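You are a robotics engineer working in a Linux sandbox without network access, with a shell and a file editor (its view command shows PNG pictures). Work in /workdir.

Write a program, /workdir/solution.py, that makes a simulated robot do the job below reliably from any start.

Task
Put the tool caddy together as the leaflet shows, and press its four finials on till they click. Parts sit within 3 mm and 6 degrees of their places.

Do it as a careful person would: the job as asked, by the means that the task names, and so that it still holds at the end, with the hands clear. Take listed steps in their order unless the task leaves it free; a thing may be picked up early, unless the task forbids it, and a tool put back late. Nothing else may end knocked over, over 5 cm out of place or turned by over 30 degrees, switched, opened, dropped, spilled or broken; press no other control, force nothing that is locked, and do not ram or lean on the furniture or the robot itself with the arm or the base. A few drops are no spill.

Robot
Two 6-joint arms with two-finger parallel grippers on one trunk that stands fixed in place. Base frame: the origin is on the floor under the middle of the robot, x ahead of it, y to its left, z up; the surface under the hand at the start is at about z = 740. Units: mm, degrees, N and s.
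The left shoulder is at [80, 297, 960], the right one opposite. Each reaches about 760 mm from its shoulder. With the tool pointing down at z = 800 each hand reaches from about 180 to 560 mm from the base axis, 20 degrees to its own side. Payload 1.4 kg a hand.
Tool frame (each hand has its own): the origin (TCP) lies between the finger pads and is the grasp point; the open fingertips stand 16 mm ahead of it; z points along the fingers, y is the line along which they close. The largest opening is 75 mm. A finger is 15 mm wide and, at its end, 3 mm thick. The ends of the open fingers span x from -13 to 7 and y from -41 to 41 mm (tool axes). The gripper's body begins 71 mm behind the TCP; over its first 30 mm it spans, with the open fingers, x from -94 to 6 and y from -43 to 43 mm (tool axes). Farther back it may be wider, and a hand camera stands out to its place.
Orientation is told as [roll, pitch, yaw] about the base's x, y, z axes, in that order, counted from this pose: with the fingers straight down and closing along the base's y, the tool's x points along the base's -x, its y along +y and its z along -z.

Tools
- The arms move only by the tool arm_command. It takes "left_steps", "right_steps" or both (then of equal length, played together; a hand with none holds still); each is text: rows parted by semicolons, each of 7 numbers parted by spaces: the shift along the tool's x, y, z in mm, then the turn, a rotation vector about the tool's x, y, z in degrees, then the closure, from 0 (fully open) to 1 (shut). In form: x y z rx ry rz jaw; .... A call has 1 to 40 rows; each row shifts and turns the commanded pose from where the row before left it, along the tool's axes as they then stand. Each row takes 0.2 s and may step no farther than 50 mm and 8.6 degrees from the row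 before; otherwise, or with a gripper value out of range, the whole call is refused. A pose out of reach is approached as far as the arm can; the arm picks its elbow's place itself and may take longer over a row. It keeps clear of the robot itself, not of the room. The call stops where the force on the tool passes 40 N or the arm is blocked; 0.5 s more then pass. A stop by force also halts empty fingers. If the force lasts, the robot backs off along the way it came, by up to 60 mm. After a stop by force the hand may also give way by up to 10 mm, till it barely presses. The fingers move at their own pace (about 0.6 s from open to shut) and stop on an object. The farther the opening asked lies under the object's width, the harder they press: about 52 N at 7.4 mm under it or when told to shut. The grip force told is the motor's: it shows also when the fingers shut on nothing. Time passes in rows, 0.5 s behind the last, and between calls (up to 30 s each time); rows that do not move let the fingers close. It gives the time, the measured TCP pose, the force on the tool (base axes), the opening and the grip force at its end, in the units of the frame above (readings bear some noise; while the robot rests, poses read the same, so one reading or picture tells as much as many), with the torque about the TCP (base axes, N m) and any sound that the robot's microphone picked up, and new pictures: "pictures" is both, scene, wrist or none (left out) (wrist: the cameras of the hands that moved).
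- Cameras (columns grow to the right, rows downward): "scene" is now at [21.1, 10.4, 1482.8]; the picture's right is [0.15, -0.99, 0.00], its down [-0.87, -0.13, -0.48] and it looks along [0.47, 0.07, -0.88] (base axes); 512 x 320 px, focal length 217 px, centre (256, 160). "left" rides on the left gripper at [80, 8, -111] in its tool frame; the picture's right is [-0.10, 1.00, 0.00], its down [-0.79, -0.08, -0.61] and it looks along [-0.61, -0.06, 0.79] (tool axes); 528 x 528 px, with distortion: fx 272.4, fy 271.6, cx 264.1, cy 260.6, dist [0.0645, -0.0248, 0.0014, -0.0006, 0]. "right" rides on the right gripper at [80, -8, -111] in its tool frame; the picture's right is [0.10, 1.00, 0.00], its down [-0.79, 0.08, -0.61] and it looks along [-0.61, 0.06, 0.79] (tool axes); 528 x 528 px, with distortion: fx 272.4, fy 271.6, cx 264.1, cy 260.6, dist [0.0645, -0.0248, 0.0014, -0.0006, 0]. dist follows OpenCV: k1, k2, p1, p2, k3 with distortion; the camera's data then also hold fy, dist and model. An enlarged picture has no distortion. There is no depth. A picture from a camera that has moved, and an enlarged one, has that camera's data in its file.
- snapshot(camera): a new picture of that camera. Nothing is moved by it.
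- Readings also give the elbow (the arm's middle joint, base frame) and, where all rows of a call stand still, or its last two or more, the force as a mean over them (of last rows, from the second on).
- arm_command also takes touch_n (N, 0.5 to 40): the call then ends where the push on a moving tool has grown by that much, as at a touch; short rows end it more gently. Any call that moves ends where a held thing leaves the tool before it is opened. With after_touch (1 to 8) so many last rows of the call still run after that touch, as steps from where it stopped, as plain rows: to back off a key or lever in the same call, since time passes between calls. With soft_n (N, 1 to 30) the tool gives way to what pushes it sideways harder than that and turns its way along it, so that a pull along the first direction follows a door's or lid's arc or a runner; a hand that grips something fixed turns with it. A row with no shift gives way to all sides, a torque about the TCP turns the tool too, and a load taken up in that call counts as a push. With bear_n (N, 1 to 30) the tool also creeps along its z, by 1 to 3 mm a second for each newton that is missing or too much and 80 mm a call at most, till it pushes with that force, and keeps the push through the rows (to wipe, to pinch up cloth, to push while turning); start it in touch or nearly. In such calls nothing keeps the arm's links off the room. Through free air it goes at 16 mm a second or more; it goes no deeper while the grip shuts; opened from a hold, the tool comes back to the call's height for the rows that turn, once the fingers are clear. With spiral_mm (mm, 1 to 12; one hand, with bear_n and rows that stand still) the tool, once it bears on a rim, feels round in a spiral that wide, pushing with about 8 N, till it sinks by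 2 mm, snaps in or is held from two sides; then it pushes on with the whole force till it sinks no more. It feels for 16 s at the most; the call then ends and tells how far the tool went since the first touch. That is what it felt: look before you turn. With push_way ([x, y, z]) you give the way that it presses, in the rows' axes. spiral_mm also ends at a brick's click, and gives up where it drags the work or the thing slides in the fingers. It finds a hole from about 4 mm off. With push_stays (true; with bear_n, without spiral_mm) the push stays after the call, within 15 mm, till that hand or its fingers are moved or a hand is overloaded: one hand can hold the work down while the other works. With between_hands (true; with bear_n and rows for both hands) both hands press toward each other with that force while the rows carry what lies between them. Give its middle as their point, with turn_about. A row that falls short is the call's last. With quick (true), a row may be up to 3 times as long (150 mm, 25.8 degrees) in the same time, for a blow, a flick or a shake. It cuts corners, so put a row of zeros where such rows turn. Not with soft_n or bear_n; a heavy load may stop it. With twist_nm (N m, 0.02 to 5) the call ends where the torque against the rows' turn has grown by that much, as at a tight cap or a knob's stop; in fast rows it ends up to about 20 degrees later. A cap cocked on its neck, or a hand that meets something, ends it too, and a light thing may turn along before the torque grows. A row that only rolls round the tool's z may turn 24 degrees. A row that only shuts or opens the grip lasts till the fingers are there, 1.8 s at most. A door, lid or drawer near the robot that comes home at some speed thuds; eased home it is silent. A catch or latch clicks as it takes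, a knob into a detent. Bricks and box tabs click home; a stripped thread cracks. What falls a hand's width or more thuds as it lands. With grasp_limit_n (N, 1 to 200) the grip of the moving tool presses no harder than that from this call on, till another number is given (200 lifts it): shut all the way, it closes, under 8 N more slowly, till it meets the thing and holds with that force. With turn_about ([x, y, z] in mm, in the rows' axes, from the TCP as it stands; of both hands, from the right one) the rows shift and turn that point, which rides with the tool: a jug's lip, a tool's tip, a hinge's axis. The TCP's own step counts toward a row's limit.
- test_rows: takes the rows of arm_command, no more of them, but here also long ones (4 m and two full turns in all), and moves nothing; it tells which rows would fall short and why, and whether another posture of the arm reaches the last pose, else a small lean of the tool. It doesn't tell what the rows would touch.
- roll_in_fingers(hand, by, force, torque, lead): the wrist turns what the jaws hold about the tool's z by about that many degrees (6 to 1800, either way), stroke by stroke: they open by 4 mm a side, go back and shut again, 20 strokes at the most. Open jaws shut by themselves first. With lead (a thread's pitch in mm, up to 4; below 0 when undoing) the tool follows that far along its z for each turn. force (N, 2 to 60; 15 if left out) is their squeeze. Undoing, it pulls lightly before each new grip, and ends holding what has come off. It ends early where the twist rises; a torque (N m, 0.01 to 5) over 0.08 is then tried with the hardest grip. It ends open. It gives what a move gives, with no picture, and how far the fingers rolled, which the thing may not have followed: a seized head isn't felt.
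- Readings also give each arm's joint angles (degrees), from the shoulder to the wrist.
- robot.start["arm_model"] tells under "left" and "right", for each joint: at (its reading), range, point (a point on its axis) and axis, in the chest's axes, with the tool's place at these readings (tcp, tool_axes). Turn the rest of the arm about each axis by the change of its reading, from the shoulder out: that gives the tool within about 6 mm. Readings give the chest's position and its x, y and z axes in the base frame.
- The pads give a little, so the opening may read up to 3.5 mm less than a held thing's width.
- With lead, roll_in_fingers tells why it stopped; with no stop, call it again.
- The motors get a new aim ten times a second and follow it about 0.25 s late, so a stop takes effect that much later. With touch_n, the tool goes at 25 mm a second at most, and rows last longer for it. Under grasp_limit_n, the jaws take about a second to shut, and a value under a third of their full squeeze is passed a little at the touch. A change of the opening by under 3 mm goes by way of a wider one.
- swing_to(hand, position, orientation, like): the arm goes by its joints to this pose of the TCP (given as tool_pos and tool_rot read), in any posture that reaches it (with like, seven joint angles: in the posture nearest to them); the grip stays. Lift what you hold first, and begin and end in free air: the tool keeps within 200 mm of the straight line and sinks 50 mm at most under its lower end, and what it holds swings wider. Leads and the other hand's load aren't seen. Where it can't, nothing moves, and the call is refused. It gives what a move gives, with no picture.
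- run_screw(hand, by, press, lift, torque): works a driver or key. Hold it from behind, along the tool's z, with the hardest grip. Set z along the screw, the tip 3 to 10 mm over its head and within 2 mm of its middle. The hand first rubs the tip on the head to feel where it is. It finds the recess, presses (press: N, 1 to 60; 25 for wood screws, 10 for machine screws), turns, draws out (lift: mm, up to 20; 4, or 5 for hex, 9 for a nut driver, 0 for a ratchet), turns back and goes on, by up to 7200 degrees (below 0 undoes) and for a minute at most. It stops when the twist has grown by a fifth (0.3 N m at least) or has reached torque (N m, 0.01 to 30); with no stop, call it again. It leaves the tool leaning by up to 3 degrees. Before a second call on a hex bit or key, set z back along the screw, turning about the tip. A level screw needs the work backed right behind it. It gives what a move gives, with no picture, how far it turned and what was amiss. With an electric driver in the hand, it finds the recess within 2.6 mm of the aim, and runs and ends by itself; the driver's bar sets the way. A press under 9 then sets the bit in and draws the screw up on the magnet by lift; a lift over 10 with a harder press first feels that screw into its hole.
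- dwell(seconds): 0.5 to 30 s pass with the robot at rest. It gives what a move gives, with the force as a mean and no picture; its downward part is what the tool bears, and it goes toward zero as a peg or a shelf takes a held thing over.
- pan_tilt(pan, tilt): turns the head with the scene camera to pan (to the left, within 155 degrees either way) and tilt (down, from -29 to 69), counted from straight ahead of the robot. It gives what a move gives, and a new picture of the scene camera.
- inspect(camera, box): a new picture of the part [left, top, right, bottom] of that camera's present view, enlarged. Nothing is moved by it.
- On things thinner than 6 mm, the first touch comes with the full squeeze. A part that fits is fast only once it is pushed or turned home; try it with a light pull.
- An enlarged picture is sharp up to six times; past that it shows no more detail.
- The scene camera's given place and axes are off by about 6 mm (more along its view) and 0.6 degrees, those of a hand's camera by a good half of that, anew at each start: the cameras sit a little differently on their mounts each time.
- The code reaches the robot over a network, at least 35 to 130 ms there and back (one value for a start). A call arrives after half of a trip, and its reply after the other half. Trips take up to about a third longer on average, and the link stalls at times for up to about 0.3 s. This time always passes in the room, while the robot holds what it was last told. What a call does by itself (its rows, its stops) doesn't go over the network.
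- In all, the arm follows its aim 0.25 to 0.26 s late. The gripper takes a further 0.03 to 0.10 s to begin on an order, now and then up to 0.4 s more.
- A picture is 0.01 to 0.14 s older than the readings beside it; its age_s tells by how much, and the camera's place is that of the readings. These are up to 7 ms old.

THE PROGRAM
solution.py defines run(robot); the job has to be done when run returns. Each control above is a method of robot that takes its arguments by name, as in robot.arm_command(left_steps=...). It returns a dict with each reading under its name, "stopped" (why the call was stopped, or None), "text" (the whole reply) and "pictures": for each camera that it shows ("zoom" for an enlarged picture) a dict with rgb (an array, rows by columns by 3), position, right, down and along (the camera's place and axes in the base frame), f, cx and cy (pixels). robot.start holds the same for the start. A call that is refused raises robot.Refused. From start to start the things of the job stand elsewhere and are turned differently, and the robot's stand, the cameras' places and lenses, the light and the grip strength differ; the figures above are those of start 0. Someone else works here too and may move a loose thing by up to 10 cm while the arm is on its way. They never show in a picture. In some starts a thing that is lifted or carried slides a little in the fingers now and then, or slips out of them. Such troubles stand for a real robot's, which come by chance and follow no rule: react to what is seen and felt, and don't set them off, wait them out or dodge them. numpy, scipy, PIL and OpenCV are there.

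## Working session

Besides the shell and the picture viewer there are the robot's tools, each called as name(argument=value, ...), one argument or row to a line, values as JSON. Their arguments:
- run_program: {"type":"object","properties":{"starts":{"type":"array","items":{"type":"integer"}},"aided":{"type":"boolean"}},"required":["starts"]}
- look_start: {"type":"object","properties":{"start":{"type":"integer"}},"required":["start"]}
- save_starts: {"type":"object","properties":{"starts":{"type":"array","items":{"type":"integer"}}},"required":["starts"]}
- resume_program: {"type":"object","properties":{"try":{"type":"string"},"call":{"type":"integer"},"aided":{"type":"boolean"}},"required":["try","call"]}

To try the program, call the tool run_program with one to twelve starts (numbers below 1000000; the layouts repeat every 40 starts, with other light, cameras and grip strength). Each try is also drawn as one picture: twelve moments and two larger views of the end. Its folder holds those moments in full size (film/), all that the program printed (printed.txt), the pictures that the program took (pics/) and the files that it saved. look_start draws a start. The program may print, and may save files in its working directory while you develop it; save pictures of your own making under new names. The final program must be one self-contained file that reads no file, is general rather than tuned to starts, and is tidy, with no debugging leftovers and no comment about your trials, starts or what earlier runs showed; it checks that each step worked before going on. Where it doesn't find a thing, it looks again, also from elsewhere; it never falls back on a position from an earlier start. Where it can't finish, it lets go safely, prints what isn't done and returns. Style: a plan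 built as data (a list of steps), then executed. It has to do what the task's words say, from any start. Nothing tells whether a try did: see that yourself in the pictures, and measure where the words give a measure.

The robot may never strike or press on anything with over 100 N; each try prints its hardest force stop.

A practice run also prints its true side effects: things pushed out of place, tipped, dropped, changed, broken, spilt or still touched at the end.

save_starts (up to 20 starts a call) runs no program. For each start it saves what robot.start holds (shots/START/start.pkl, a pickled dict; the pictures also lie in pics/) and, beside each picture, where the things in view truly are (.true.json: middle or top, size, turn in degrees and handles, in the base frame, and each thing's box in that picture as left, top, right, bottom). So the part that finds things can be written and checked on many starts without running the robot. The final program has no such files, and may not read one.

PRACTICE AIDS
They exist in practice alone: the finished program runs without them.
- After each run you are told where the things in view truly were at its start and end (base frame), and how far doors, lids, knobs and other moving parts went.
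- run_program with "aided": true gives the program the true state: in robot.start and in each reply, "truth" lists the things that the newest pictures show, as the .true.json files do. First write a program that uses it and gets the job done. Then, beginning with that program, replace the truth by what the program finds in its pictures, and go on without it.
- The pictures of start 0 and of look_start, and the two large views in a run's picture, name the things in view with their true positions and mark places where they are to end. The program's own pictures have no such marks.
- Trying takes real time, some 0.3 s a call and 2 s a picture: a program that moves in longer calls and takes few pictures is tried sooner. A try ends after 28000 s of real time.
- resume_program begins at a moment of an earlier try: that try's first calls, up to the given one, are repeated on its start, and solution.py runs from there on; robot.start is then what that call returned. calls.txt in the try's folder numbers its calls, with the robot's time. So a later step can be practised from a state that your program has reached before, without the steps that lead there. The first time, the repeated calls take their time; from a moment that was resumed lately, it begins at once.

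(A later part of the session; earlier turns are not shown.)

```bash
cd /workdir; cat src/j_room.py src/z_run.py
```

```text
# ----------------------------------------------------------------------------
# Choosing where to slide the base and the racks, so that the hands reach
# ----------------------------------------------------------------------------

def slides(bench, stand):
    """The motions on offer for a stand, and what each costs; the first is to stay."""
    if stand is bench.base:
        steps = itertools.product(range(-240, 91, 30), range(-150, 151, 30), (0, -30, 30, -60, 60))
    elif stand is bench.panel_rack:
        steps = [(*stand.frame()[:2, :2] @ (aside, along), yaw)
                 for aside, along, yaw in itertools.product((0, -20, 20), range(-270, 271, 15), (0, -10, 10, -20, 20))]
    else:
        steps = itertools.product(range(-120, 121, 30), range(-120, 121, 30), (0,))
    steps = np.array(sorted(steps, key=norm))
    middle = shift(*stand.frame()[:3, 3])
    motions = np.array([middle @ flat(x, y, 0, yaw) @ inv(middle) for x, y, yaw in steps])
    corners = carry(stand.frame(), stand.shape.corners) if stand is bench.base else stand.frame()[None, :3, 3]
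    inside = bench.on_top(corners @ motions[:, :3, :3].transpose(0, 2, 1) + motions[:, None, :3, 3]).min(1)
    keep = inside >= min(8 if stand is bench.base else 70, inside[0])
    return motions[keep], (norm(steps[:, :2], axis=1) / 150 + np.abs(steps[:, 2]) / 60)[keep]


def ease_after(bench, kind, stand, motions):
    """How easy the hardest job of a kind would be after each motion; a rack is taken to follow the base's needs."""
    def taking(arm, part):
        if part.holder is stand:
            return rate_taking(bench, arm, part, motions @ part.frame())[0]
        rates = rate_taking(bench, arm, part, part.frame()[None])[0]
        if part.holder in bench.stands:
            at_best = rate_taking(bench, arm, part, slides(bench, part.holder)[0] @ part.frame())[0].max(0)
            rates = np.maximum(rates, at_best - (7 if kind is POST else 1))
        return rates

    base = (motions if stand is bench.base else np.eye(4)[None]) @ bench.base.frame()
    taking = np.moveaxis(np.array([[taking(arm, part) for part in bench.waiting(kind)] for arm in bench.arms]), 2, 0)
    setting = np.array([rate_setting(arm, kind, base[:, None] @ np.array(bench.free_seats(kind)))[0] for arm in bench.arms])
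    return np.minimum(pairings(join_rates(kind.grip, taking, np.moveaxis(setting, 1, 0)))[1].max(-1), EASY)


def grips_on(bench, stand):
    """Where a stand can be taken hold of: (body, frame on it, grip, cost)."""
    parts = bench.on(stand)
    if stand is bench.base:
        own = [(spin(z=90), BASE_RIB)] * all(part.kind is POST for part in parts)
    elif stand is bench.panel_rack:
        own = [(shift(y=y), RACK_RIB) for y in RACK_PITCH * np.arange(-2.5, 3)
               if all(abs(part.seat[1, 3] - y) > RACK_PITCH for part in parts)]
    else:
        own = [(shift(x=x), ACROSS_RACK) for x in (0, -58, 58) if not parts]
    return ([(stand, frame, grip, norm(frame[:3, 3]) / 100) for frame, grip in own]
            + [(part, np.eye(4), part.kind.grip, 4 + norm(part.seat[:2, 3]) / 100) for part in parts if part.kind is not FINIAL])


def slid(stand, motion, share):
    """A stand's motion part of the way."""
    return blend(stand.frame(), motion @ stand.frame(), share) @ inv(stand.frame())


def swept(bench, stand, motion):
    """The solids of a stand and its parts at steps along a motion."""
    count = int(norm((motion @ stand.frame() - stand.frame())[:3, 3]) / 40 + abs(yaw_of(motion)) / 20) + 1
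    return [(body.shape, slid(stand, motion, k / count) @ body.frame())
            for k in range(count, 0, -1) for body in (stand, *bench.on(stand))]


def stays_in_slot(board, motion):
    """A board drags its rack along only across the slot."""
    way = inv(board.frame()) @ motion @ board.frame()
    along, across, _ = np.abs(turn((0, 0, -yaw_of(way) / 2)) @ way[:3, 3])
    return along < 4 + 0.2 * across


def hold_for(bench, stand, motion):
    """A hold by which to slide a stand, if only loose finials are in its way."""
    mine = [stand, *bench.on(stand)]
    fixed = bench.solids(*mine, *bench.loose(), *bench.held())
    now, on_the_way = [body.solid() for body in mine], swept(bench, stand, motion)
    for obstacles, wanted in ((bench.walls, 8), ([TRUNK], 8), (fixed[len(bench.walls):], 18)):
        needed = clearance(now, obstacles, wanted)
        if clearance(on_the_way, obstacles, needed) < needed:
            return None
    motions = [shift(z=z) @ slid(stand, motion, share) for share, z in ((0.5, 0), (1, 0), (1, 35))]
    at_goal = [(shape, inv(motion) @ frame) for shape, frame in fixed]
    grips = [grip for grip in grips_on(bench, stand) if grip[0].holder is not bench.panel_rack or stays_in_slot(grip[0], motion)]
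    return choose_hold(bench, grips, motions, lambda body: bench.solids(body, stand) + at_goal)


def in_the_way(bench, solids):
    return [part for part in bench.loose() if clearance([part.solid()], solids) < 20]


def choose_slide(bench, stand, kind):
    """The motion of a stand that makes the jobs of a kind, and those to come, markedly easier; or None."""
    kinds = [later for later in KINDS[KINDS.index(kind):-1]
             if any(stand in (bench.base, part.holder) for part in bench.waiting(later))]
    urgent = kinds if stand is bench.base else [kind]
    if min((ease_after(bench, other, stand, np.eye(4)[None])[0] for other in urgent), default=EASY) > EASY - 3:
        return None
    motions, costs = slides(bench, stand)
    eases = np.array([ease_after(bench, other, stand, motions) for other in kinds])
    values = eases[0] + 0.6 * eases.min(0) + 0.2 * eases.mean(0) - costs
    best = (values[0] + 2, None)
    for k in np.argsort(-values)[:150]:
        if values[k] <= best[0]:
            break
        hold = hold_for(bench, stand, motions[k])
        if hold:
            value = values[k] - len(in_the_way(bench, swept(bench, stand, motions[k]))) - max(6 - hold.score, 0) / 3
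            best = max(best, (value, motions[k]), key=lambda entry: entry[0])
    say('slide?', stand.name, 'now', eases[:, 0], 'best', eases[:, values.argmax()], values[0], best[0])
    return best[1]


def choose_way_made(bench, finial):
    """A stand that keeps the hands off a loose finial, and the nearest pose of it that makes way; or None."""
    def free(hold, solids, needed):
        return hold and clearance([hold.hand()], solids) > needed

    if not free(loose_hold(bench, finial), bench.solids(finial), 3):
        for stand in bench.stands:
            mine = [stand, *bench.on(stand)]
            hold = loose_hold(bench, finial, *mine)
            for motion in slides(bench, stand)[0][1:] if free(hold, bench.solids(finial, *mine), 3) else ():
                if free(hold, [(body.shape, motion @ body.frame()) for body in mine], 15) and hold_for(bench, stand, motion):
                    return stand, motion @ stand.frame()
    return None


def choose_spot(bench, arm, part, keep_off):
    """A free place on the table, within easy reach, where a held part can be set down."""
    kind, spots = part.kind, np.array(list(itertools.product(range(230, 520, 25), range(-450, 451, 25), [TABLE_Z + 10])), float)
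    solids = bench.solids(part) + keep_off
    free = np.min([shape.distance(carry(inv(frame), spots)) for shape, frame in solids] + [bench.on_top(spots) + 20], axis=0)
    frames = np.array([shift(x, y, TABLE_Z - kind.feet[0][2]) for x, y, _ in spots])
    rates = {each: rate_setting(each, kind, frames)[0] for each in bench.arms}
    values = np.minimum(rates[arm][:, part.way], EASY) + np.max([rate.min(1) for rate in rates.values()], axis=0) / 4
    values += np.minimum(free - kind.feet[-1][0], 65) / 6 - np.abs(spots[:, 1]) / 150
    for least, k in itertools.product((10, 4), np.argsort(-np.where(free - kind.feet[-1][0] / 2 > 35, values, -np.inf))[:30]):
        rate, turn_there = rate_setting(arm, kind, frames[k], bench.solids(part))
        if rate[part.way] > least:
            return frames[k] @ spin(z=turn_there[part.way])
    raise Trouble(f"there is no free place for the {part.name}")
# ----------------------------------------------------------------------------
# The steps of the job
# ----------------------------------------------------------------------------

def clear_hands(bench, _=None):
    """Lifts the hands off whatever they are at, and holds them up out of the way."""
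    for arm in bench.arms:
        for part in bench.on(arm):
            if arm.opening < part.kind.grip.width - 4.5:
                bench.lose(part)
        if bench.table is None:
            arm.follow(arm.route(HANDS_UP))
        elif arm.frame()[2, 3] < 940:
            arm.ease()
            if not bench.on(arm) and arm.gap == 0:
                arm.grip(arm.opening + 8)
            with contextlib.suppress(Trouble):
                arm.glide(shift(x=max(215 - arm.frame()[0, 3], 0), z=20) @ arm.frame(), 5)
            arm.rise(925 - arm.frame()[2, 3])
            arm.take_aim()
    for arm in bench.arms:
        park(bench, arm, HANDS_UP)


def take_stock(bench, _=None):
    """Finds everything anew."""
    clear_hands(bench)
    bench.survey()
    for body in bench.bodies(): body.holder is None and say(body.name, body.frame()[:3, 3], yaw_of(body.frame()))
    for part in bench.held():
        if part.kind is FINIAL:
            set_down(bench, part.holder, part)


def empty_hands(bench, _=None):
    for part in bench.held():
        set_down(bench, part.holder, part)


def gather_finials(bench, _):
    """Finds all finials, and brings those close under the robot into the open while nothing tall stands near."""
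    search_finials(bench, len(FINIAL.seats))
    for finial in bench.waiting(FINIAL):
        if finial.frame()[0, 3] < 215:
            bring_out(bench, finial)


def fit_all(bench, kind):
    """Fits the parts of a kind one by one, first sliding the base or their rack where the hands would not reach."""
    while bench.free_seats(kind):
        if kind is FINIAL:
            search_finials(bench, 1)
        if not bench.waiting(kind):
            raise Trouble(f"a {kind.name} is not to be seen")
        for stand in dict.fromkeys([bench.base] + [part.holder for part in bench.waiting(kind)]):
            motion = choose_slide(bench, stand, kind) if stand in bench.stands else None
            if motion is not None:
                slide(bench, stand, motion @ stand.frame())
        hold, seat = choose_job(bench, kind)
        awkward = hold.score < 4 or kind.grip.costs[hold.way] > 4
        if kind is FINIAL and awkward and bring_out(bench, hold.body):
            hold, seat = choose_job(bench, kind)
        arm, part = hold.arm, hold.body
        say('JOB', kind.name, hold.score, arm.name, part.frame()[:3, 3], kind.grip.ways[hold.way][0][:3, 3], 'lean', np.degrees(np.arccos(-kind.grip.ways[hold.way][0][2, 2])), seat[:3, 3])
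        if hold.score < -9:
            raise Trouble(f"a {kind.name} or its seat is out of reach")
        if part.holder is not arm:
            pick(bench, hold)
        insert(bench, arm, part, seat)
        let_go(bench, arm, part, seat)
        if not part.fitted:
            raise Trouble(f"the {kind.name} does not sit right")


def put_back(bench, _):
    """Slides the racks that were moved back to where they stood."""
    for rack, home in list(bench.homes.items()):
        def astray():
            return norm((rack.frame() - home)[:3, 3]) > 22 or abs(yaw_of(inv(home) @ rack.frame())) > 12

        if rack is not bench.base and astray():
            slide(bench, rack, home)
            if astray():
                raise Trouble(f"the {rack.name} is not back in its place")


@dataclasses.dataclass
class Step:
    name: str
    action: object
    subject: object = None
    tries: int = 5
    vital: bool = True


PLAN = [Step("find the parts", take_stock),
        Step("gather the finials", gather_finials, tries=3, vital=False),
        Step("stand the four posts in the base", fit_all, POST),
        Step("set the two dividers into their slots", fit_all, DIVIDER),
        Step("slide the two long panels between the posts", fit_all, LONG_PANEL),
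        Step("slide the two short panels between the posts", fit_all, SHORT_PANEL),
        Step("set the handle board into the dividers", fit_all, HANDLE),
        Step("press the four finials on", fit_all, FINIAL),
        Step("put the racks back", put_back),
        Step("take the hands away", clear_hands)]
GIVING_UP = [Step("set down what is held", empty_hands, tries=2), Step("put the racks back", put_back, tries=2),
             Step("take the hands away", clear_hands, tries=2)]


def carry_out(bench, step):
    """Does a step; after trouble it takes stock and tries again, till all its tries have fitted nothing."""
    troubles = []
    while troubles.count(sum(part.fitted for part in bench.parts)) < step.tries:
        try:
            if bench.troubled and step.action is not take_stock:
                take_stock(bench)
            bench.troubled = False
            step.action(bench, step.subject)
            return True
        except (Trouble, bench.robot.Refused, ValueError, IndexError, RuntimeError) as trouble:
            print(f"Trouble in the step '{step.name}': {trouble}.")
            say('TROUBLE', trouble, '' if isinstance(trouble, Trouble) else traceback.format_exc())
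            bench.troubled = True
            troubles.append(sum(part.fitted for part in bench.parts))
    return False


def run(robot):
    bench = Bench(robot)
    for k, step in enumerate(PLAN):
        if not carry_out(bench, step) and step.vital:
            print("Not done:", "; ".join(later.name for later in PLAN[k:]))
            for last in GIVING_UP:
                bench.troubled = False
                carry_out(bench, last)
            return
    print("The caddy is put together.")
```

```bash
cd /workdir; cat src/k_hands.py; cat /tmp/x2.py
```

```text
# ----------------------------------------------------------------------------
# Taking, carrying and fitting
# ----------------------------------------------------------------------------

HOVER = 7.0
PECKS = [(0, 0), (0, 0), (0, 0), (1, 0), (-1, 0), (0, 1), (0, -1), (0, 0)]
SIDESTEPS = (0, 0, 1.3, -1.3, 2.3, -2.3)
SEATING_N, SNAPPING_N = (10,), (14, 22, 28, 33, 37)
LOOKOUTS = [(275, 120, -90), (275, 290, 90), (430, 150, 0), (430, 400, 0)]


def go(bench, arm, posture, gap=None):
    gap = arm.gap if gap is None else gap
    arm.follow(choose_route(bench, arm, posture, gap), gap, rest=2)


def watching(bench, arm, *works):
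    """A posture out at the side, clear of the other hand's work, from which a hand's camera overlooks the base."""
    side, point = SIDE[arm.name], carry(bench.base.frame(), (0, 0, 55))
    options = np.array(list(itertools.product((160, 200, 240, 280), (480, 440, 400, 360), (1030, 1080, 1130), (40, 60, 80))))
    tools = np.array([arm.aimed(np.array([x, side * y, z]), -side * yaw, point) for x, y, z, yaw in options])
    rooms = np.min([arm.room(tools)] + [(norm(tools[:, :2, 3] - work[:2, 3], axis=1) - 170) / 4 for work in works], axis=0)
    best = np.argmax(np.minimum(rooms, 6) + options @ (0, 0.015, -0.015, -0.005))
    return arm.near(tools[best]) if rooms[best] > 0 and not bench.on(arm) else HANDS_UP


def park(bench, arm, posture):
    if np.abs(posture - arm.q).max() > 9:
        go(bench, arm, posture, None if bench.on(arm) else WIDEST)


def travel(bench, arm, tool, gap=None):
    """Takes a hand to or near a pose; the other one keeps out of its way, and watches where it can."""
    other = bench.other(arm)
    park(bench, other, watching(bench, other, arm.frame(), tool))
    go(bench, arm, arm.near(tool), gap)
    park(bench, other, watching(bench, other, tool))


def look_at(bench, arm, body):
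    """Finds a stand, a part with its stand, or a loose part with the hand's camera."""
    looks, stand = {arm.camera: [arm.picture()]}, body.holder or body
    if body.holder is bench.base:
        looks = bench.see_base(arm, looks[arm.camera], carry(body.frame(), body.shape.middle), wide=False)
    elif stand in bench.stands and not bench.see_stand(looks, stand):
        raise Trouble(f"the {stand.name} is not where it was")
    if body not in bench.stands:
        bench.see_part(looks, body)


def above(body, tool):
    """How far a tool has to rise for its fingertips to be level with a body's top."""
    return carry(body.frame(), body.shape.corners)[:, 2].max() - carry(tool, (0, 0, 16))[2]


def take_hold(bench, hold):
    """Brings the fingers round a thing and shuts them."""
    arm, body, grip = hold.arm, hold.body, hold.grip
    rise = above(body, hold.tool()) + 11
    bench.snags.add((arm, body, hold.way))
    travel(bench, arm, hold.above(rise + 40), grip.gap)
    look_at(bench, arm, body)
    if clearance([hold.hand()], bench.solids(body, body.holder)) < -7:
        raise Trouble(f"there is no room for the hand at the {body.name}")
    side = 1
    for peck in SIDESTEPS:
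        aside = shift(y=side * peck)
        for _ in range(3):
            arm.settle(hold.above(rise) @ aside)
            look_at(bench, arm, body)
            off = carry(inv(hold.above(rise) @ aside) @ arm.frame(), (0, 0, 16)) - (0, 0, 16)
            say('pre-grasp', side * peck, off)
            if abs(off[1]) < np.clip((grip.gap - grip.width) / 4, 1.1, 2.5) and norm(off) < 5:
                break
        if abs(off[1]) > 3 or norm(off) > 7:
            continue
        short = arm.sink_to(hold.tool() @ aside)
        say('down', (inv(hold.tool()) @ arm.frame())[:3, 3], turn_of(inv(hold.tool()) @ arm.frame()))
        if short < 3:
            break
        side = side if peck else -np.sign(off[1])
        arm.glide(hold.above(rise), 8)
    else:
        raise Trouble(f"the fingers did not get round the {body.name}")
    arm.ease()
    arm.grip(0)
    say('opening', arm.opening)
    if not -4.5 < arm.opening - grip.width < 2:
        raise Trouble(f"the fingers did not shut on the {body.name}")
    bench.snags.remove((arm, body, hold.way))


def release(bench, arm, body, grip):
    """Opens the fingers and draws them off upward."""
    arm.ease()
    arm.grip(grip.gap)
    arm.rise(above(body, arm.frame()) + 28, 10)
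    arm.take_aim()


def check_held(arm, part):
    if arm.opening < part.kind.grip.width - 4.5:
        raise Trouble(f"the {part.name} has slipped out")


def pick(bench, hold):
    arm, part, kind = hold.arm, hold.body, hold.body.kind
    take_hold(bench, hold)
    off = inv(hold.tool()) @ arm.frame()
    tool = kind.grip.ways[hold.way][0] @ pose(off[:3, 3] * (1, 0, 1), turn(turn_of(off) * (0, 1, 0)))
    lift = max(kind.lift, kind.entry + 20) if part.holder is bench.base else kind.lift
    first = hold.above(20) @ inv(hold.tool()) @ arm.frame()
    part.origin = part.holder, part.local()
    part.put(arm, inv(tool), [0] * 6, tool[:3, 3])
    part.loosen(bench.in_fingers(part, 1.2, 0.35))
    part.way = hold.way
    arm.glide(first, 5)
    arm.rise(lift - 20)
    check_held(arm, part)


def insert(bench, arm, part, seat):
    """Lowers a held part into its seat; where it meets an edge, lifts it, looks and tries again."""
    kind = part.kind

    def tool(height, aside=(0, 0)):
        return bench.target(kind, seat) @ shift(*aside, height) @ inv(part.local())

    def feet():
        return carry(inv(bench.target(kind, seat)) @ part.frame(), kind.feet) - kind.feet

    def look(close):
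        check_held(arm, part)
        points = carry(part.frame(), kind.feet)
        nearest = points[norm(points - arm.camera.frame()[:3, 3], axis=1).argmin()]
        views = [arm.picture()] + ([arm.close_up(nearest, 200)] if close else [])
        looks = bench.see_base(arm, views, points.mean(0), wide=not close)
        bench.see_held(looks, part)
        for guide in bench.guides(kind, seat):
            bench.see(looks, guide, [(0.1, 0.1, 0, 0.05, 0.05, 0.3)], 0.5, 0.45)
        say('feet', len(looks), feet().ravel(), 'held', bench.belief[part])

    def lined_up(aside):
        return np.abs(feet()[:, :2] - aside).max() < 1.3 and feet()[:, 2].min() > kind.entry + HOVER - 4

    def line_up(aside):
        for _ in range(3):
            for _ in range(2):
                arm.settle(tool(kind.entry + HOVER, aside))
                say('settled', aside, feet().ravel())
                if lined_up(aside) or feet()[:, 2].mean() > kind.entry + HOVER + 5:
                    break
            look(close=True)
            if lined_up(aside):
                break
        return np.abs(feet()[:, :2] - aside).max() < 3

    def lower(aside):
        for step, height in enumerate((*np.arange(kind.entry - 10, 2, -12), -7)):
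            arm.glide(tool(height, aside), 3.5 if step < 2 else 6)
            say('lower', float(height), feet().ravel(), arm.load())
            check_held(arm, part)
            if height > 15 and (step == 1 or arm.load() > TOUCH_N):
                look(close=True)
            if feet()[:, 2].max() > height + 8:
                break
        return kind is FINIAL or feet()[:, 2].max() < min(kind.entry - 4, 45)

    def press():
        with contextlib.suppress(Trouble):
            for force in SNAPPING_N if kind is FINIAL else SEATING_N:
                if not arm.clicked and (force < 15 or feet()[:, 2].mean() < kind.entry):
                    arm.push(force, carry(part.frame(), np.mean(kind.feet, axis=0)))
                    say('pushed', feet().ravel(), arm.opening)
        arm.ease()
        say('eased', feet().ravel())
        return arm.clicked or feet()[:, 2].mean() < 3.5

    travel(bench, arm, tool(kind.entry + 45))
    look(close=False)
    arm.clicked = False
    for aside in PECKS:
        if line_up(aside) and lower(aside) and press():
            return
        say('MISS', kind.name)
        arm.rise(kind.entry + HOVER + 5 - feet()[:, 2].min(), 6)
        if arm.adrift:
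            arm.take_aim()
        look(close=True)
    raise Trouble(f"the {part.name} does not go in")


def let_go(bench, arm, part, seat):
    """Lets go of a part in its seat and, unless it has clicked, looks whether it sits there."""
    kind, seat = part.kind, inv(bench.base.frame()) @ bench.target(part.kind, seat)
    part.put(bench.base, seat, (0.5, 0.5, 0.3, 0.6, 0.6, 0 if kind is FINIAL else 1.2))
    part.fitted = kind is FINIAL and arm.clicked
    release(bench, arm, part, kind.grip)
    if not part.fitted:
        look_at(bench, arm, part)
        say('slack', bench.belief[part])
        off = inv(seat) @ part.local()
        part.fitted = (carry(off, kind.feet) - kind.feet)[:, 2].max() < 2.5 and tilt_of(off) < 5


def set_down(bench, arm, part, keep_off=()):
    """Stands a held part on a free place of the table."""
    spot = choose_spot(bench, arm, part, list(keep_off))
    travel(bench, arm, shift(z=35) @ spot @ inv(part.local()))
    check_held(arm, part)
    bench.see_held({arm.camera: [arm.picture()]}, part)
    arm.settle(shift(z=10) @ spot @ inv(part.local()))
    arm.glide(shift(z=-6) @ spot @ inv(part.local()), 4)
    part.put(None, flat(*part.frame()[:2, 3], spot[2, 3], yaw_of(part.frame())), on_table(3, 0))
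    release(bench, arm, part, part.kind.grip)
    look_at(bench, arm, part)


def search_finials(bench, wanted):
    """Looks with the hands' cameras into the places that are hidden from the head."""
    for (x, y, yaw), arm in itertools.product(LOOKOUTS, bench.arms):
        if len(bench.waiting(FINIAL)) < wanted:
            travel(bench, arm, tool_pose((x, y * SIDE[arm.name], 960), (0, 0, yaw * SIDE[arm.name])))
            bench.find_finials(arm)


def move_finial(bench, finial, keep_off=()):
    hold = loose_hold(bench, finial)
    if hold:
        pick(bench, hold)
        set_down(bench, hold.arm, finial, keep_off)
    return hold is not None


def bring_out(bench, finial):
    """Moves a finial into the open, first sliding away a stand that keeps the hands off it."""
    way_made = choose_way_made(bench, finial)
    if way_made:
        slide(bench, *way_made)
    return move_finial(bench, finial)


def slide(bench, stand, goal):
    """Slides a stand over the table, after moving the finials that are in its way."""
    motion = goal @ inv(stand.frame())
    for finial in in_the_way(bench, swept(bench, stand, motion)):
        move_finial(bench, finial, swept(bench, stand, motion))
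    hold = hold_for(bench, stand, motion)
    if hold is None:
        raise Trouble(f"the {stand.name} cannot be slid")
    say('SLIDE', stand.name, stand.frame()[:2, 3], '->', goal[:2, 3], yaw_of(motion), hold.arm.name, hold.body.name, hold.score)
    arm = hold.arm
    take_hold(bench, hold)
    start, tool = stand.frame(), inv(stand.frame()) @ arm.frame()
    bench.homes.setdefault(stand, start)
    length = norm((goal - start)[:3, 3]) + 1.5 * abs(yaw_of(goal @ inv(start)))
    arm.haul(lambda share: blend(start, goal, share) @ tool, length)
    now = arm.frame() @ inv(tool)
    stand.put(None, flat(*now[:2, 3], bench.stands[stand], yaw_of(now)), on_table(3, 2))
    release(bench, arm, hold.body, hold.grip)
    look_at(bench, arm, stand)
    say('slid', (inv(goal) @ stand.frame())[:3, 3], yaw_of(inv(goal) @ stand.frame()))
import pickle, os
MOST_STOCKS = 9
WHICH = {0: [300, 260, 976, 261, -70, 996], 1: [340, 197, 956, 282, -426, 952], 2: [294, 560, 958, 322, -84, 957], 3: [278, 438, 954, 338, -203, 957], 4: [310, 120, 958, 311, -116, 958], 5: [261, 299, 1027, 305, -382, 954], 6: [318, 234, 956, 316, -103, 957], 7: [319, 106, 956, 303, -134, 1004], 8: [300, 150, 1005, 323, -92, 957], 9: [375, 234, 957, 264, -57, 957], 10: [251, 100, 1017, 310, -117, 958], 11: [283, 568, 959, 315, -103, 977], 12: [307, 126, 957, 248, -477, 980], 13: [306, 126, 957, 291, -160, 989], 14: [237, 492, 1014, 321, -83, 958], 15: [308, 122, 957, 304, -130, 980], 16: [344, 196, 957, 271, -450, 954], 17: [300, 150, 999, 319, -88, 958], 18: [306, 132, 957, 314, -109, 988], 19: [355, 170, 958, 398, -300, 955]}
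# per start: parts (kind name, ordinal) to let fall, and where
SCRIPTS = {0: 'p1 p2r d1 l1r', 1: 'p2 p4 d1r s1r', 5: 'p3 d1 h1r', 7: 'p4 d1 d2', 11: 'd1 d2 l1', 9: 'd2 l1 l2', 12: 'd2 l1', 13: 'l1 l2 s1',
           14: 'l2 s1 f1', 16: 's1 s2 f1 f2', 17: 'h1 f1 f2 f3', 19: 'h1 f1 f2 f3'}
STATE = dict(counts={}, script=[], rs=np.random.default_rng(1), n=0)
def dump(bench, tag, extra):
    class P(pickle.Pickler):
        def persistent_id(self, o):
            if isinstance(o, Spy): return 'robot'
            if isinstance(o, Kind): return 'kind:' + o.name
            if isinstance(o, type) and globals().get(o.__name__) is o and o.__name__ != 'Rotation': return 'class:' + o.__name__
    for arm in bench.arms: arm.reply = {k: v for k, v in arm.reply.items() if k != 'pictures'}
    P(open(tag + '.pkl', 'wb')).dump((bench, extra))
class Dropped(Exception): pass
def sample(bench, arm, part, tag):
    last = part.frame()
    arm.grip(0)
    bench.parts.remove(part)
    walls = bench.walls
    clear_hands(bench)
    point = np.r_[last[:2, 3], 775]
    views = {'head': bench.head_picture(bench.overview, point + np.array(box(-150, 150, -190, 190, 0, 0)))}
    bench.see_stand({bench.head: [views['head']]}, bench.base)
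    for each in bench.arms:
        side = SIDE[each.name]
        options = np.array(list(itertools.product((160, 200, 240, 280), (480, 400, 320, 240), (1030, 1080, 1130), (40, 60, 80))))
        tools = np.array([each.aimed(np.array([x, side * y, z]), -side * yaw, point) for x, y, z, yaw in options])
        best = np.argmax(np.minimum(each.room(tools), 6) + options @ (0, -0.015, 0.01, -0.005))
        park(bench, each, each.near(tools[best]))
    for each in bench.arms:
        views[each.name + '_wide'] = each.picture()
        bench.see_stand({each.camera: [views[each.name + '_wide']]}, bench.base)
        views[each.name] = each.close_up(point, 240)
        bench.see_stand({each.camera: [views[each.name]]}, bench.base)
    for v in views.values(): v._strength = {}
    truth = LOG['calls'][-1][2].get('truth')
    dump(bench, tag, dict(views=views, last=last, part=part, truth=truth))
    say('SAMPLE', tag, last[:3, 3])
_insert = insert
def insert(bench, arm, part, seat):
    key = part.name[0]
    STATE['counts'][key] = STATE['counts'].get(key, 0) + 1
    tag = key + str(STATE['counts'][key])
    if tag in STATE['script'] or tag + 'r' in STATE['script']:
        rs = STATE['rs']
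        if tag in STATE['script']:
            goal = bench.target(part.kind, seat) @ shift(z=part.kind.entry + 45) @ inv(part.local())
            travel(bench, arm, shift(*rs.normal(size=2) * 14, 12) @ goal)
        else:
            goal = shift(*rs.normal(size=2) * 14, 15) @ arm.frame()
            tag += 'r'
        with contextlib.suppress(Trouble):
            arm.follow(arm.line(arm.frame(), goal, 6), gap=min(part.kind.grip.width + 14, 75), free=False)
        sample(bench, arm, part, tag)
        STATE['script'].remove(tag)
        if not STATE['script']: raise Enough()
        raise Dropped()
    _insert(bench, arm, part, seat)
_fit_all = fit_all
def fit_all2(bench, kind):
    while bench.waiting(kind) and bench.free_seats(kind):
        try: _fit_all(bench, kind)
        except Dropped: pass
        except Trouble as t:
            if 'not to be seen' not in str(t): raise
_choose_job = choose_job
for step in PLAN:
    if step.action is _fit_all: step.action, step.tries = fit_all2, 2
def search_finials(bench, wanted): pass
_run0 = run
def run(robot):
    here = np.array(list(robot.start['left_tool_pos']) + list(robot.start['right_tool_pos']))
    s = min(WHICH, key=lambda k: norm(here - WHICH[k]))
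    STATE['script'], STATE['rs'] = SCRIPTS[s].split(), np.random.default_rng(s)
    print(os.getcwd(), s)
    _run0(robot)
```

```bash
cd /workdir; cat lg.sh; grep -n -E "JOB|TROUBLE|STOPPED|SAMPLE|MISS|slack" runs/029_start16/log.txt | cut -c1-200; cat dev/lib.py dev/ov.py dev/cr.py
```

```text
#!/bin/bash
# lg.sh run from to [pattern to drop]
sed -E 's/ +/ /g; s/\[ /[/g; s/ \]/]/g; s/-?0\.0*([] ])/0\1/g' runs/$1/log.txt | awk -F'[][]' -v a=$2 -v b=$3 '$2>=a && $2<=b' | grep -v -E "${4:-^$}" | cut -c1-${5:-130}
19:[13] TROUBLE the finial is not where it was 
60:[77] JOB post 12.68 right [ 458.98 -131.91  760.  ] [-0. -1. 60.] lean 15.0 [-83.  53.   0.]
88:[107] slack [ 0.03 -0.21  0.16 -0.22 -0.07  0.08]
89:[107] JOB post 12.31 right [ 486.01 -182.31  760.  ] [ 1. -0. 60.] lean 15.0 [83. 53.  0.]
125:[147] slack [ 0.07  0.07  0.24  0.09 -0.06  0.12]
126:[147] JOB post 12.14 right [ 545.68 -281.51  760.  ] [-1.  0. 60.] lean 15.0 [-83. -53.   0.]
162:[191] slack [-0.44 -0.13  0.15  0.02  0.24 -0.18]
163:[191] JOB post 9.83 right [ 515.76 -232.59  760.  ] [ 0.  1. 60.] lean 30.0 [ 83. -53.   0.]
192:[224] slack [ 0.04  0.03  0.12 -0.05 -0.09 -0.31]
193:[224] JOB divider 12.53 left [355.04 392.91 746.  ] [14.  0. 44.] lean 12.0 [28.  0. -7.]
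220:[253] slack [ 0.56 -0.37 -0.21 -0.45 -0.04  0.07]
221:[253] JOB divider 9.51 left [389.58 372.36 746.  ] [14.  0. 44.] lean 12.0 [-28.   0.  -7.]
229:[264] TROUBLE the divider has slipped out 
230:[265] STOPPED stopped in row 1 (left hand): the held thing left the tool; the commanded pose is now the measured one
231:[265] TROUBLE the left arm was stopped (stopped in row 1 (left hand): the held thing left the tool; the commanded pose is now the measured one) 
import glob,pickle,time,json,sys
for _f in sorted(glob.glob('/workdir/src/[a-y]_*.py')): exec(compile(open(_f).read(),_f,'exec'))
np.set_printoptions(precision=2,suppress=True,linewidth=170)
def overlay(view,things,others=(),scale=2,col=(255,255,0),img=None,crop=None):
    if img is None: img=cv2.resize(np.clip(view.rgb,0,255).astype(np.uint8),None,fx=scale,fy=scale,interpolation=cv2.INTER_CUBIC)
    p,n=edge_samples(view,things,others)
    for u in view.pixels(p): cv2.circle(img,tuple(int(round(((a+.5)*scale-.5)*16)) for a in u),10,col,-1,cv2.LINE_AA,4)
    return img
def save(imgs,cols=3,path='/workdir/pics/m.png',scale=1):
    imgs=[cv2.resize(i,None,fx=scale,fy=scale,interpolation=cv2.INTER_AREA) if scale!=1 else i for i in imgs]
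    h=max(i.shape[0] for i in imgs);w=max(i.shape[1] for i in imgs);cols=min(cols,len(imgs))
    W=np.zeros((h*((len(imgs)+cols-1)//cols),w*cols,3),np.uint8)
    for k,i in enumerate(imgs): W[k//cols*h:k//cols*h+i.shape[0],k%cols*w:k%cols*w+i.shape[1]]=i
    cv2.imwrite(path,W[...,::-1])
def loadpic(path):
    p=json.load(open(path[:-4]+'.json'));p['rgb']=cv2.imread(path)[...,::-1].copy();return p
def truepose(t,z): return flat(t['centre'][0],t['centre'][1],z,t['yaw'])
def fit_params(make,p0,data,iters=6,reaches=(4,3,3,2,2,2),verbose=True):
    """data: list of [views(list of (view,others)), pose, basis]; joint fit of shape parameters and poses"""
    names=list(p0);p=np.array([p0[k] for k in names],float)
    am=[np.zeros(d[2].shape[1]) for d in data]
    for reach in reaches:
        sh=make(**dict(zip(names,p)))
        dE=[(make(**dict(zip(names,p+np.eye(len(p))[k]*.01))).edges-sh.edges)/.01 for k in range(len(p))]
        H=np.eye(len(p))*.3;g=np.zeros(len(p));sc=[];res=[]
        for i,(sights,T,basis) in enumerate(data):
            f=refine(sights,[(sh,T)],basis,am[i],(reach,reach))
            if not f.count: continue
            am[i]=f.amounts;P=f.motion@T;sc.append(f.score)
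            A=[];Bm=[];o=[];w=[]
            for v,others in sights:
                pts,n=edge_samples(v,[(sh,P)],others)
                if not len(pts): continue
                loc=carry(inv(P),pts);a=sh.edges[:,0];d=sh.edges[:,1]-a
                s=np.clip(((loc[:,None]-a)*d).sum(2)/(d*d).sum(1),0,1);dist=norm(a+s[...,None]*d-loc[:,None],axis=2);e=dist.argmin(1);s=s[np.arange(len(e)),e][:,None]
                ok=dist.min(1)<1e-3
                off,cl=edge_offsets(v,pts,n,reach)
                A.append(np.array([((v.pixels(pts+.01*((D[e,0]*(1-s)+D[e,1]*s)@P[:3,:3].T))-v.pixels(pts))*n).sum(1)*100*ok for D in dE]).T)
                Bm.append(pixel_rates(v,pts,n,basis));o.append(off);w.append(cl/(1+(off/(reach/3))**2)**2)
            A,Bm,o,w=map(np.concatenate,(A,Bm,o,w))
            HB=Bm.T@(Bm*w[:,None])+np.eye(Bm.shape[1]);HAB=A.T@(Bm*w[:,None])
            H+=A.T@(A*w[:,None])-HAB@np.linalg.solve(HB,HAB.T);g+=A.T@(w*o)-HAB@np.linalg.solve(HB,Bm.T@(w*o)-am[i]*.5);res.append(o[w>.3])
        p=p+np.linalg.solve(H,g)
    if verbose: print({k:round(float(v),2) for k,v in zip(names,p)},'sd',np.sqrt(np.diag(inv(H)))*.5,'score',np.round(np.mean(sc),3),'rms',np.concatenate(res).std().round(3))
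    return dict(zip(names,p)),[motions((d[2]@a)[None])[0]@d[1] for d,a in zip(data,am)]
# ov.py run obs... : overlays of logged observations (before = red, after = yellow)
from lib import *
def shape_of(name,opening=None):
    if name in SIDE: return make_hand(round(opening))
    n=name.rstrip(' 0123456789')
    return {'base':make_base,'post rack':lambda:make_rack(110,26),'panel rack':lambda:make_rack(40,145),'post':make_post,'divider':make_divider,'short panel':lambda:make_panel(47.4),'long panel':lambda:make_panel(77.4),'handle board':make_handle,'finial':make_finial,'fingers':make_open_fingers}[n]()
def load(run):
    d=sorted(glob.glob(f'/workdir/runs/{run}*'))[-1];L=pickle.load(open(d+'/log.pkl','rb'))
    fs=sorted([f for f in glob.glob(d+'/pics/*.png') if '/000_' not in f],key=lambda f:int(f.split('/')[-1].split('_')[0]))
    return d,L,fs[len(fs)-L['pics']-1:]
def sight(d,L,fs,k,j=-1):
    o=L['obs'][k];i=o['ids'][j]
    v=View(loadpic(fs[i] if isinstance(i,int) else d+f"/pics/000_{o['cam']}.png"));v.frame=o['eyes'][j] if 'eyes' in o else o['eye']
    return v,[(shape_of(n),f) for n,f in o['things']],[(shape_of(n,w),f) for n,f,w in o['others']],o
if __name__=='__main__':
    d,L,fs=load(sys.argv[1]);ims=[];sc=float(sys.argv[2])
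    for k in sys.argv[3:]:
        v,th,oth,o=sight(d,L,fs,int(k))
        im=overlay(v,th,oth,2);cv2.putText(im,f"obs{k} s={o['score']:.2f}",(5,30),0,1,(255,255,255),2);ims.append(im)
    save(ims,3,scale=sc/2)
# cr.py run half scale obs... : crops round the observed thing, with edge match colours
from ov import *
d,L,fs=load(sys.argv[1]);ims=[];H=int(sys.argv[2]);sc=float(sys.argv[3])
for a in sys.argv[4:]:
    k,j=(a.split(':')+['0'])[:2];v,th,oth,o=sight(d,L,fs,int(k),int(j))
    u=v.pixels(carry(th[0][1],th[0][0].corners));c=np.clip(((u.min(0)+u.max(0))/2).astype(int),H,v.size-H)
    im=cv2.resize(np.clip(v.rgb,0,255).astype(np.uint8),None,fx=sc,fy=sc,interpolation=cv2.INTER_CUBIC);p,n=edge_samples(v,th,oth)
    if len(p):
      off,cl=edge_offsets(v,p,n,2)
      for u,x,b in zip(v.pixels(p),off,cl):
        g=b*np.exp(-.5*(x/.7)**2);cv2.circle(im,tuple(int(round((x+.5)*sc-.5)) for x in u),1,(int(255*(1-g)),int(255*g),255*(1-g)),-1)
    im=im[int((c[1]-H)*sc):int((c[1]+H)*sc),int((c[0]-H)*sc):int((c[0]+H)*sc)].copy();cv2.putText(im,f"{a} {o['score']:.2f}",(3,14),0,.5,(255,255,0),1);ims.append(im)
save(ims,max(1,int(1300/(2*H*sc))))
```

```bash
cd /workdir; for s in 0 1 5 7 9 11 12 13 14 17 19; do echo == $s; grep -E "JOB|TROUBLE|STOPPED|SAMPLE|MISS|slack" runs/029_start$s/log.txt | awk '/JOB/{j=$3} /slack/{ if (j=="divider") print $0} /TROUBLE|STOPPED|SAMPLE|MISS/{print $0}' | cut -c1-150; done; ls runs/029_start16 runs/029_start16/film
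```

```text
== 0
[38] SAMPLE p1 [391.54 -18.98 816.51]
[65] SAMPLE p2r [ 418.06 -279.77  809.9 ]
[127] MISS post
[189] SAMPLE d1 [420.73  50.68 803.73]
[218] slack [ 1.3  -0.41 -0.05 -0.51  0.11  0.  ]
[244] SAMPLE l1r [462.06 358.61 838.98]
== 1
[125] SAMPLE p2 [259.93  78.12 813.67]
[184] SAMPLE p4 [442.32 109.35 820.49]
[211] SAMPLE d1r [377.33 393.86 813.19]
[243] slack [-0.11 -0.04 -0.13  0.09 -0.06  0.06]
[256] STOPPED stopped in row 5 (left hand): the force on the tool passed its limit at 41 N (the readings are from after the stop); the commanded pose 
[256] TROUBLE the left arm was stopped (stopped in row 5 (left hand): the force on the tool passed its limit at 41 N (the readings are from after the 
[324] TROUBLE the fingers did not get round the panel rack 
== 5
[121] SAMPLE p3 [406.6  211.68 812.45]
[149] MISS post
[161] MISS post
[221] SAMPLE d1 [304.99 146.64 801.8 ]
[256] slack [-0.52  0.01 -0.1   0.04 -0.07  0.26]
[340] MISS long panel
[366] MISS long panel
[380] MISS long panel
[415] MISS long panel
[441] MISS long panel
[471] MISS long panel
[499] MISS long panel
[520] MISS long panel
[524] TROUBLE the long panel does not go in 
[552] MISS long panel
[580] MISS long panel
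[601] MISS long panel
[627] MISS long panel
[648] MISS long panel
[676] MISS long panel
[704] MISS long panel
[725] MISS long panel
[729] TROUBLE the long panel does not go in 
[740] TROUBLE the long panel is not where it was 
== 7
[131] SAMPLE p4 [451.96  60.56 815.17]
[160] SAMPLE d1 [382.95  27.95 798.29]
[189] SAMPLE d2 [331.06  44.97 799.27]
== 9
[199] slack [ 0.49 -0.66 -0.15 -0.63  0.06 -0.15]
[228] SAMPLE d2 [334.66  23.72 802.88]
[286] SAMPLE l1 [376.18 -16.89 882.43]
[309] SAMPLE l2 [344.2   83.16 882.51]
== 11
[200] SAMPLE d1 [320.86  82.21 800.6 ]
[228] SAMPLE d2 [355.07 126.14 793.82]
[275] SAMPLE l1 [377.09  68.01 878.53]
== 12
[207] slack [ 0.32  0.11  0.01  0.11  0.02 -0.28]
[234] SAMPLE d2 [353.97 -28.05 804.21]
[262] SAMPLE l1 [380.06 -76.78 880.22]
== 13
[227] slack [-0.3   0.27 -0.14  0.29  0.04  0.04]
[255] slack [ 0.27 -0.44 -0.25 -0.19  0.04  0.09]
[283] SAMPLE l1 [434.53  11.82 884.06]
[307] SAMPLE l2 [331.1   40.7  879.15]
[335] SAMPLE s1 [405.63 106.   878.02]
== 14
[96] MISS post
[222] slack [ 0.35  0.15 -0.19 -0.22 -0.1  -0.08]
[252] slack [ 0.1  -0.12 -0.23 -0.35 -0.15  0.3 ]
[312] MISS long panel
[375] SAMPLE l2 [390.06  89.99 884.8 ]
[403] SAMPLE s1 [297.02  50.51 881.94]
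[471] MISS handle board
[490] MISS handle board
[509] MISS handle board
[534] MISS handle board
[565] MISS handle board
[591] MISS handle board
[620] MISS handle board
[646] MISS handle board
[650] TROUBLE the handle board does not go in 
[683] MISS handle board
[707] MISS handle board
[734] MISS handle board
[761] MISS handle board
[785] MISS handle board
[815] MISS handle board
[844] MISS handle board
[871] MISS handle board
[875] TROUBLE the handle board does not go in 
== 17
[198] slack [-0.23  0.02 -0.32 -0.34 -0.18  0.15]
[227] slack [ 0.02 -0.04 -0.2   0.22  0.09  0.07]
[288] MISS long panel
[428] SAMPLE h1 [336.27  66.72 873.98]
[457] SAMPLE f1 [435.5   64.44 881.58]
[485] SAMPLE f2 [433.46  67.   880.75]
[516] SAMPLE f3 [238.49  75.62 882.05]
== 19
[209] slack [-0.05 -0.24 -0.18 -0.4   0.06  0.04]
[244] slack [-0.02 -0.89 -0.27 -0.57  0.05 -0.55]
[270] MISS long panel
[448] SAMPLE h1 [305.28  76.15 871.9 ]
[476] SAMPLE f1 [388.41  23.64 884.8 ]
[504] SAMPLE f2 [387.47  23.53 881.86]
[532] SAMPLE f3 [388.23  25.79 883.12]
runs/029_start16:
calls.txt
film
film.png
log.pkl
log.txt
pics
printed.txt
solution.py

runs/029_start16/film:
00_0s.png
01_32s.png
02_56s.png
03_84s.png
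04_115s.png
05_150s.png
06_188s.png
07_239s.png
08_306s.png
09_359s.png
10_461s.png
11_554s.png
```

```bash
cd /workdir; ./lg.sh 029_start16 221 300 '^$' 220; tail -15 runs/029_start16/calls.txt | cut -c1-250; cat runs/029_start16/printed.txt
```

```text
[223] obs91 r base s=0.77 [-0.7 -1. 0.3] [0 0 0.1] 0.6s
[224] obs92 l base s=0.80 [-0.1 0.2 0.3] [-0.1 -0.1 -0.2] 0.6s
[224] obs93 r+l post s=0.82 [0 0 0.1] [0 -0.1 -0.3] 0.5s
[224] slack [0.04 0.03 0.12 -0.05 -0.09 -0.31]
[224] JOB divider 12.53 left [355.04 392.91 746.] [14. 0 44.] lean 12.0 [28. 0 -7.]
[227] obs94 l panel rack s=0.69 [2.7 -2.6 -1.3] [-0.2 -0.3 -0.2] 0.7s
[227] obs95 l divider s=0.76 [0.1 0.3 0] [0.3 0 -0.3] 0.3s
[230] obs96 l panel rack s=0.65 [1.4 -0.7 -0.5] [0 -0.2 -0.1] 0.6s
[230] obs97 l divider s=0.75 [0.1 0 0] [0.1 0 0.1] 0.3s
[230] pre-grasp 0 [-2.79 -1.79 -0.82]
[231] down [-0.31 1.02 -0.23] [-0.03 -0.08 0.1]
[233] opening 5.1
[237] obs98 l base s=0.72 [1.6 1.5 -1.] [0.4 -0.1 0] 0.9s
[238] obs99 r base s=0.76 [0.1 -2.4 2.2] [0 -0.2 -0.3] 0.7s
[239] obs100 r base s=0.74 [0.3 -0.2 -0.3] [0 0 0] 0.6s
[239] obs101 l+r divider s=0.67 [0 -0.2 0.8] [0 -0.5 0.3] 0.4s
[239] obs102 l+r divider s=0.67 [0 -0.2 0.8] [0 -0.5 0.4] 0.8s
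[239] feet 2 [-1.9 -3.47 53.04 -1.91 -3.8 54.2] held [-0.39 -0.05 0.87 0 -0.48 0.28]
[241] settled (0, 0) [-0.26 -0.24 14.62 -0.26 -1.01 14.61]
[243] obs103 l base s=0.72 [0.2 1. -0.4] [0.1 -0.2 -0.1] 1.8s
[244] obs104 r base s=0.76 [0.3 -0.2 0.1] [0 0 0] 0.7s
[244] obs105 l+r divider s=0.63 [-0.2 -0.1 -0.1] [-0.1 0.1 0] 0.5s
[244] obs106 l+r divider s=0.63 [-0.2 -0.1 -0.1] [-0.1 0.1 0] 1.4s
[244] feet 2 [0.79 -0.6 14.75 0.79 -1.29 14.72] held [-0.5 -0.07 0.78 -0.11 -0.38 0.27]
[245] lower -7.0 [-0.89 0.38 0.13 -0.9 -0.21 -0.23] 8.9
[246] push 10 [0.03 2.68 1.23 -0.7 0.86 0.05] [0.7, -0.3, 9.1] [0.02, -0.17, -0.05] ['t:499.1']
[246] pushed [-0.57 0.79 -0.08 -0.57 0.41 -0.43] 5.1
[247] eased [0.06 0.44 0.72 0.06 0.15 0.52]
[252] obs107 l base s=0.73 [1.9 0.4 -0.4] [0.1 -0.1 0.1] 0.8s
[253] obs108 r base s=0.69 [-0.2 0.1 0] [0 0 0] 0.8s
[253] obs109 l+r divider s=0.70 [0.5 -0.4 -0.2] [-0.5 0 0.1] 0.4s
[253] slack [0.56 -0.37 -0.21 -0.45 -0.04 0.07]
[253] JOB divider 9.51 left [389.58 372.36 746.] [14. 0 44.] lean 12.0 [-28. 0 -7.]
[255] obs110 l panel rack s=0.73 [-1.7 -0.5 0.5] [0 0.1 0.4] 0.7s
[255] obs111 l divider s=0.74 [0 0.3 0] [0.2 -0.1 -0.3] 0.3s
[258] obs112 l panel rack s=0.64 [1.8 0.8 -0.5] [0.1 -0.1 -0.3] 0.8s
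[258] obs113 l divider s=0.65 [0.1 -0.1 0] [0 -0.1 0.2] 0.3s
[258] pre-grasp 0 [-1.43 0.29 -0.76]
[259] down [0.99 2.61 1.86] [-0.41 0.11 -0.39]
[261] opening 4.9
[264] TROUBLE the divider has slipped out 
[265] STOPPED stopped in row 1 (left hand): the held thing left the tool; the commanded pose is now the measured one
[265] TROUBLE the left arm was stopped (stopped in row 1 (left hand): the held thing left the tool; the commanded pose is now the measured one) 
258 520.1 s snapshot
259 524.0 s arm_command
260 525.2 s arm_command
261 526.2 s arm_command
262 528.6 s arm_command
263 530.6 s arm_command
264 536.6 s arm_command
265 537.4 s arm_command
266 538.6 s arm_command
267 539.6 s arm_command
268 542.0 s arm_command
269 544.6 s arm_command
270 545.4 s swing_to
271 549.6 s arm_command
272 553.7 s arm_command
/workdir/runs/029_start16 16
Trouble in the step 'stand the four posts in the base': the finial is not where it was.
Trouble in the step 'set the two dividers into their slots': the divider has slipped out.
Trouble in the step 'set the two dividers into their slots': the left arm was stopped (stopped in row 1 (left hand): the held thing left the tool; the commanded pose is now the measured one).
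Not done: set the two dividers into their slots; slide the two long panels between the posts; slide the two short panels between the posts; set the handle board into the dividers; press the four finials on; put the racks back; take the hands away
real 976 s, calls 272
```

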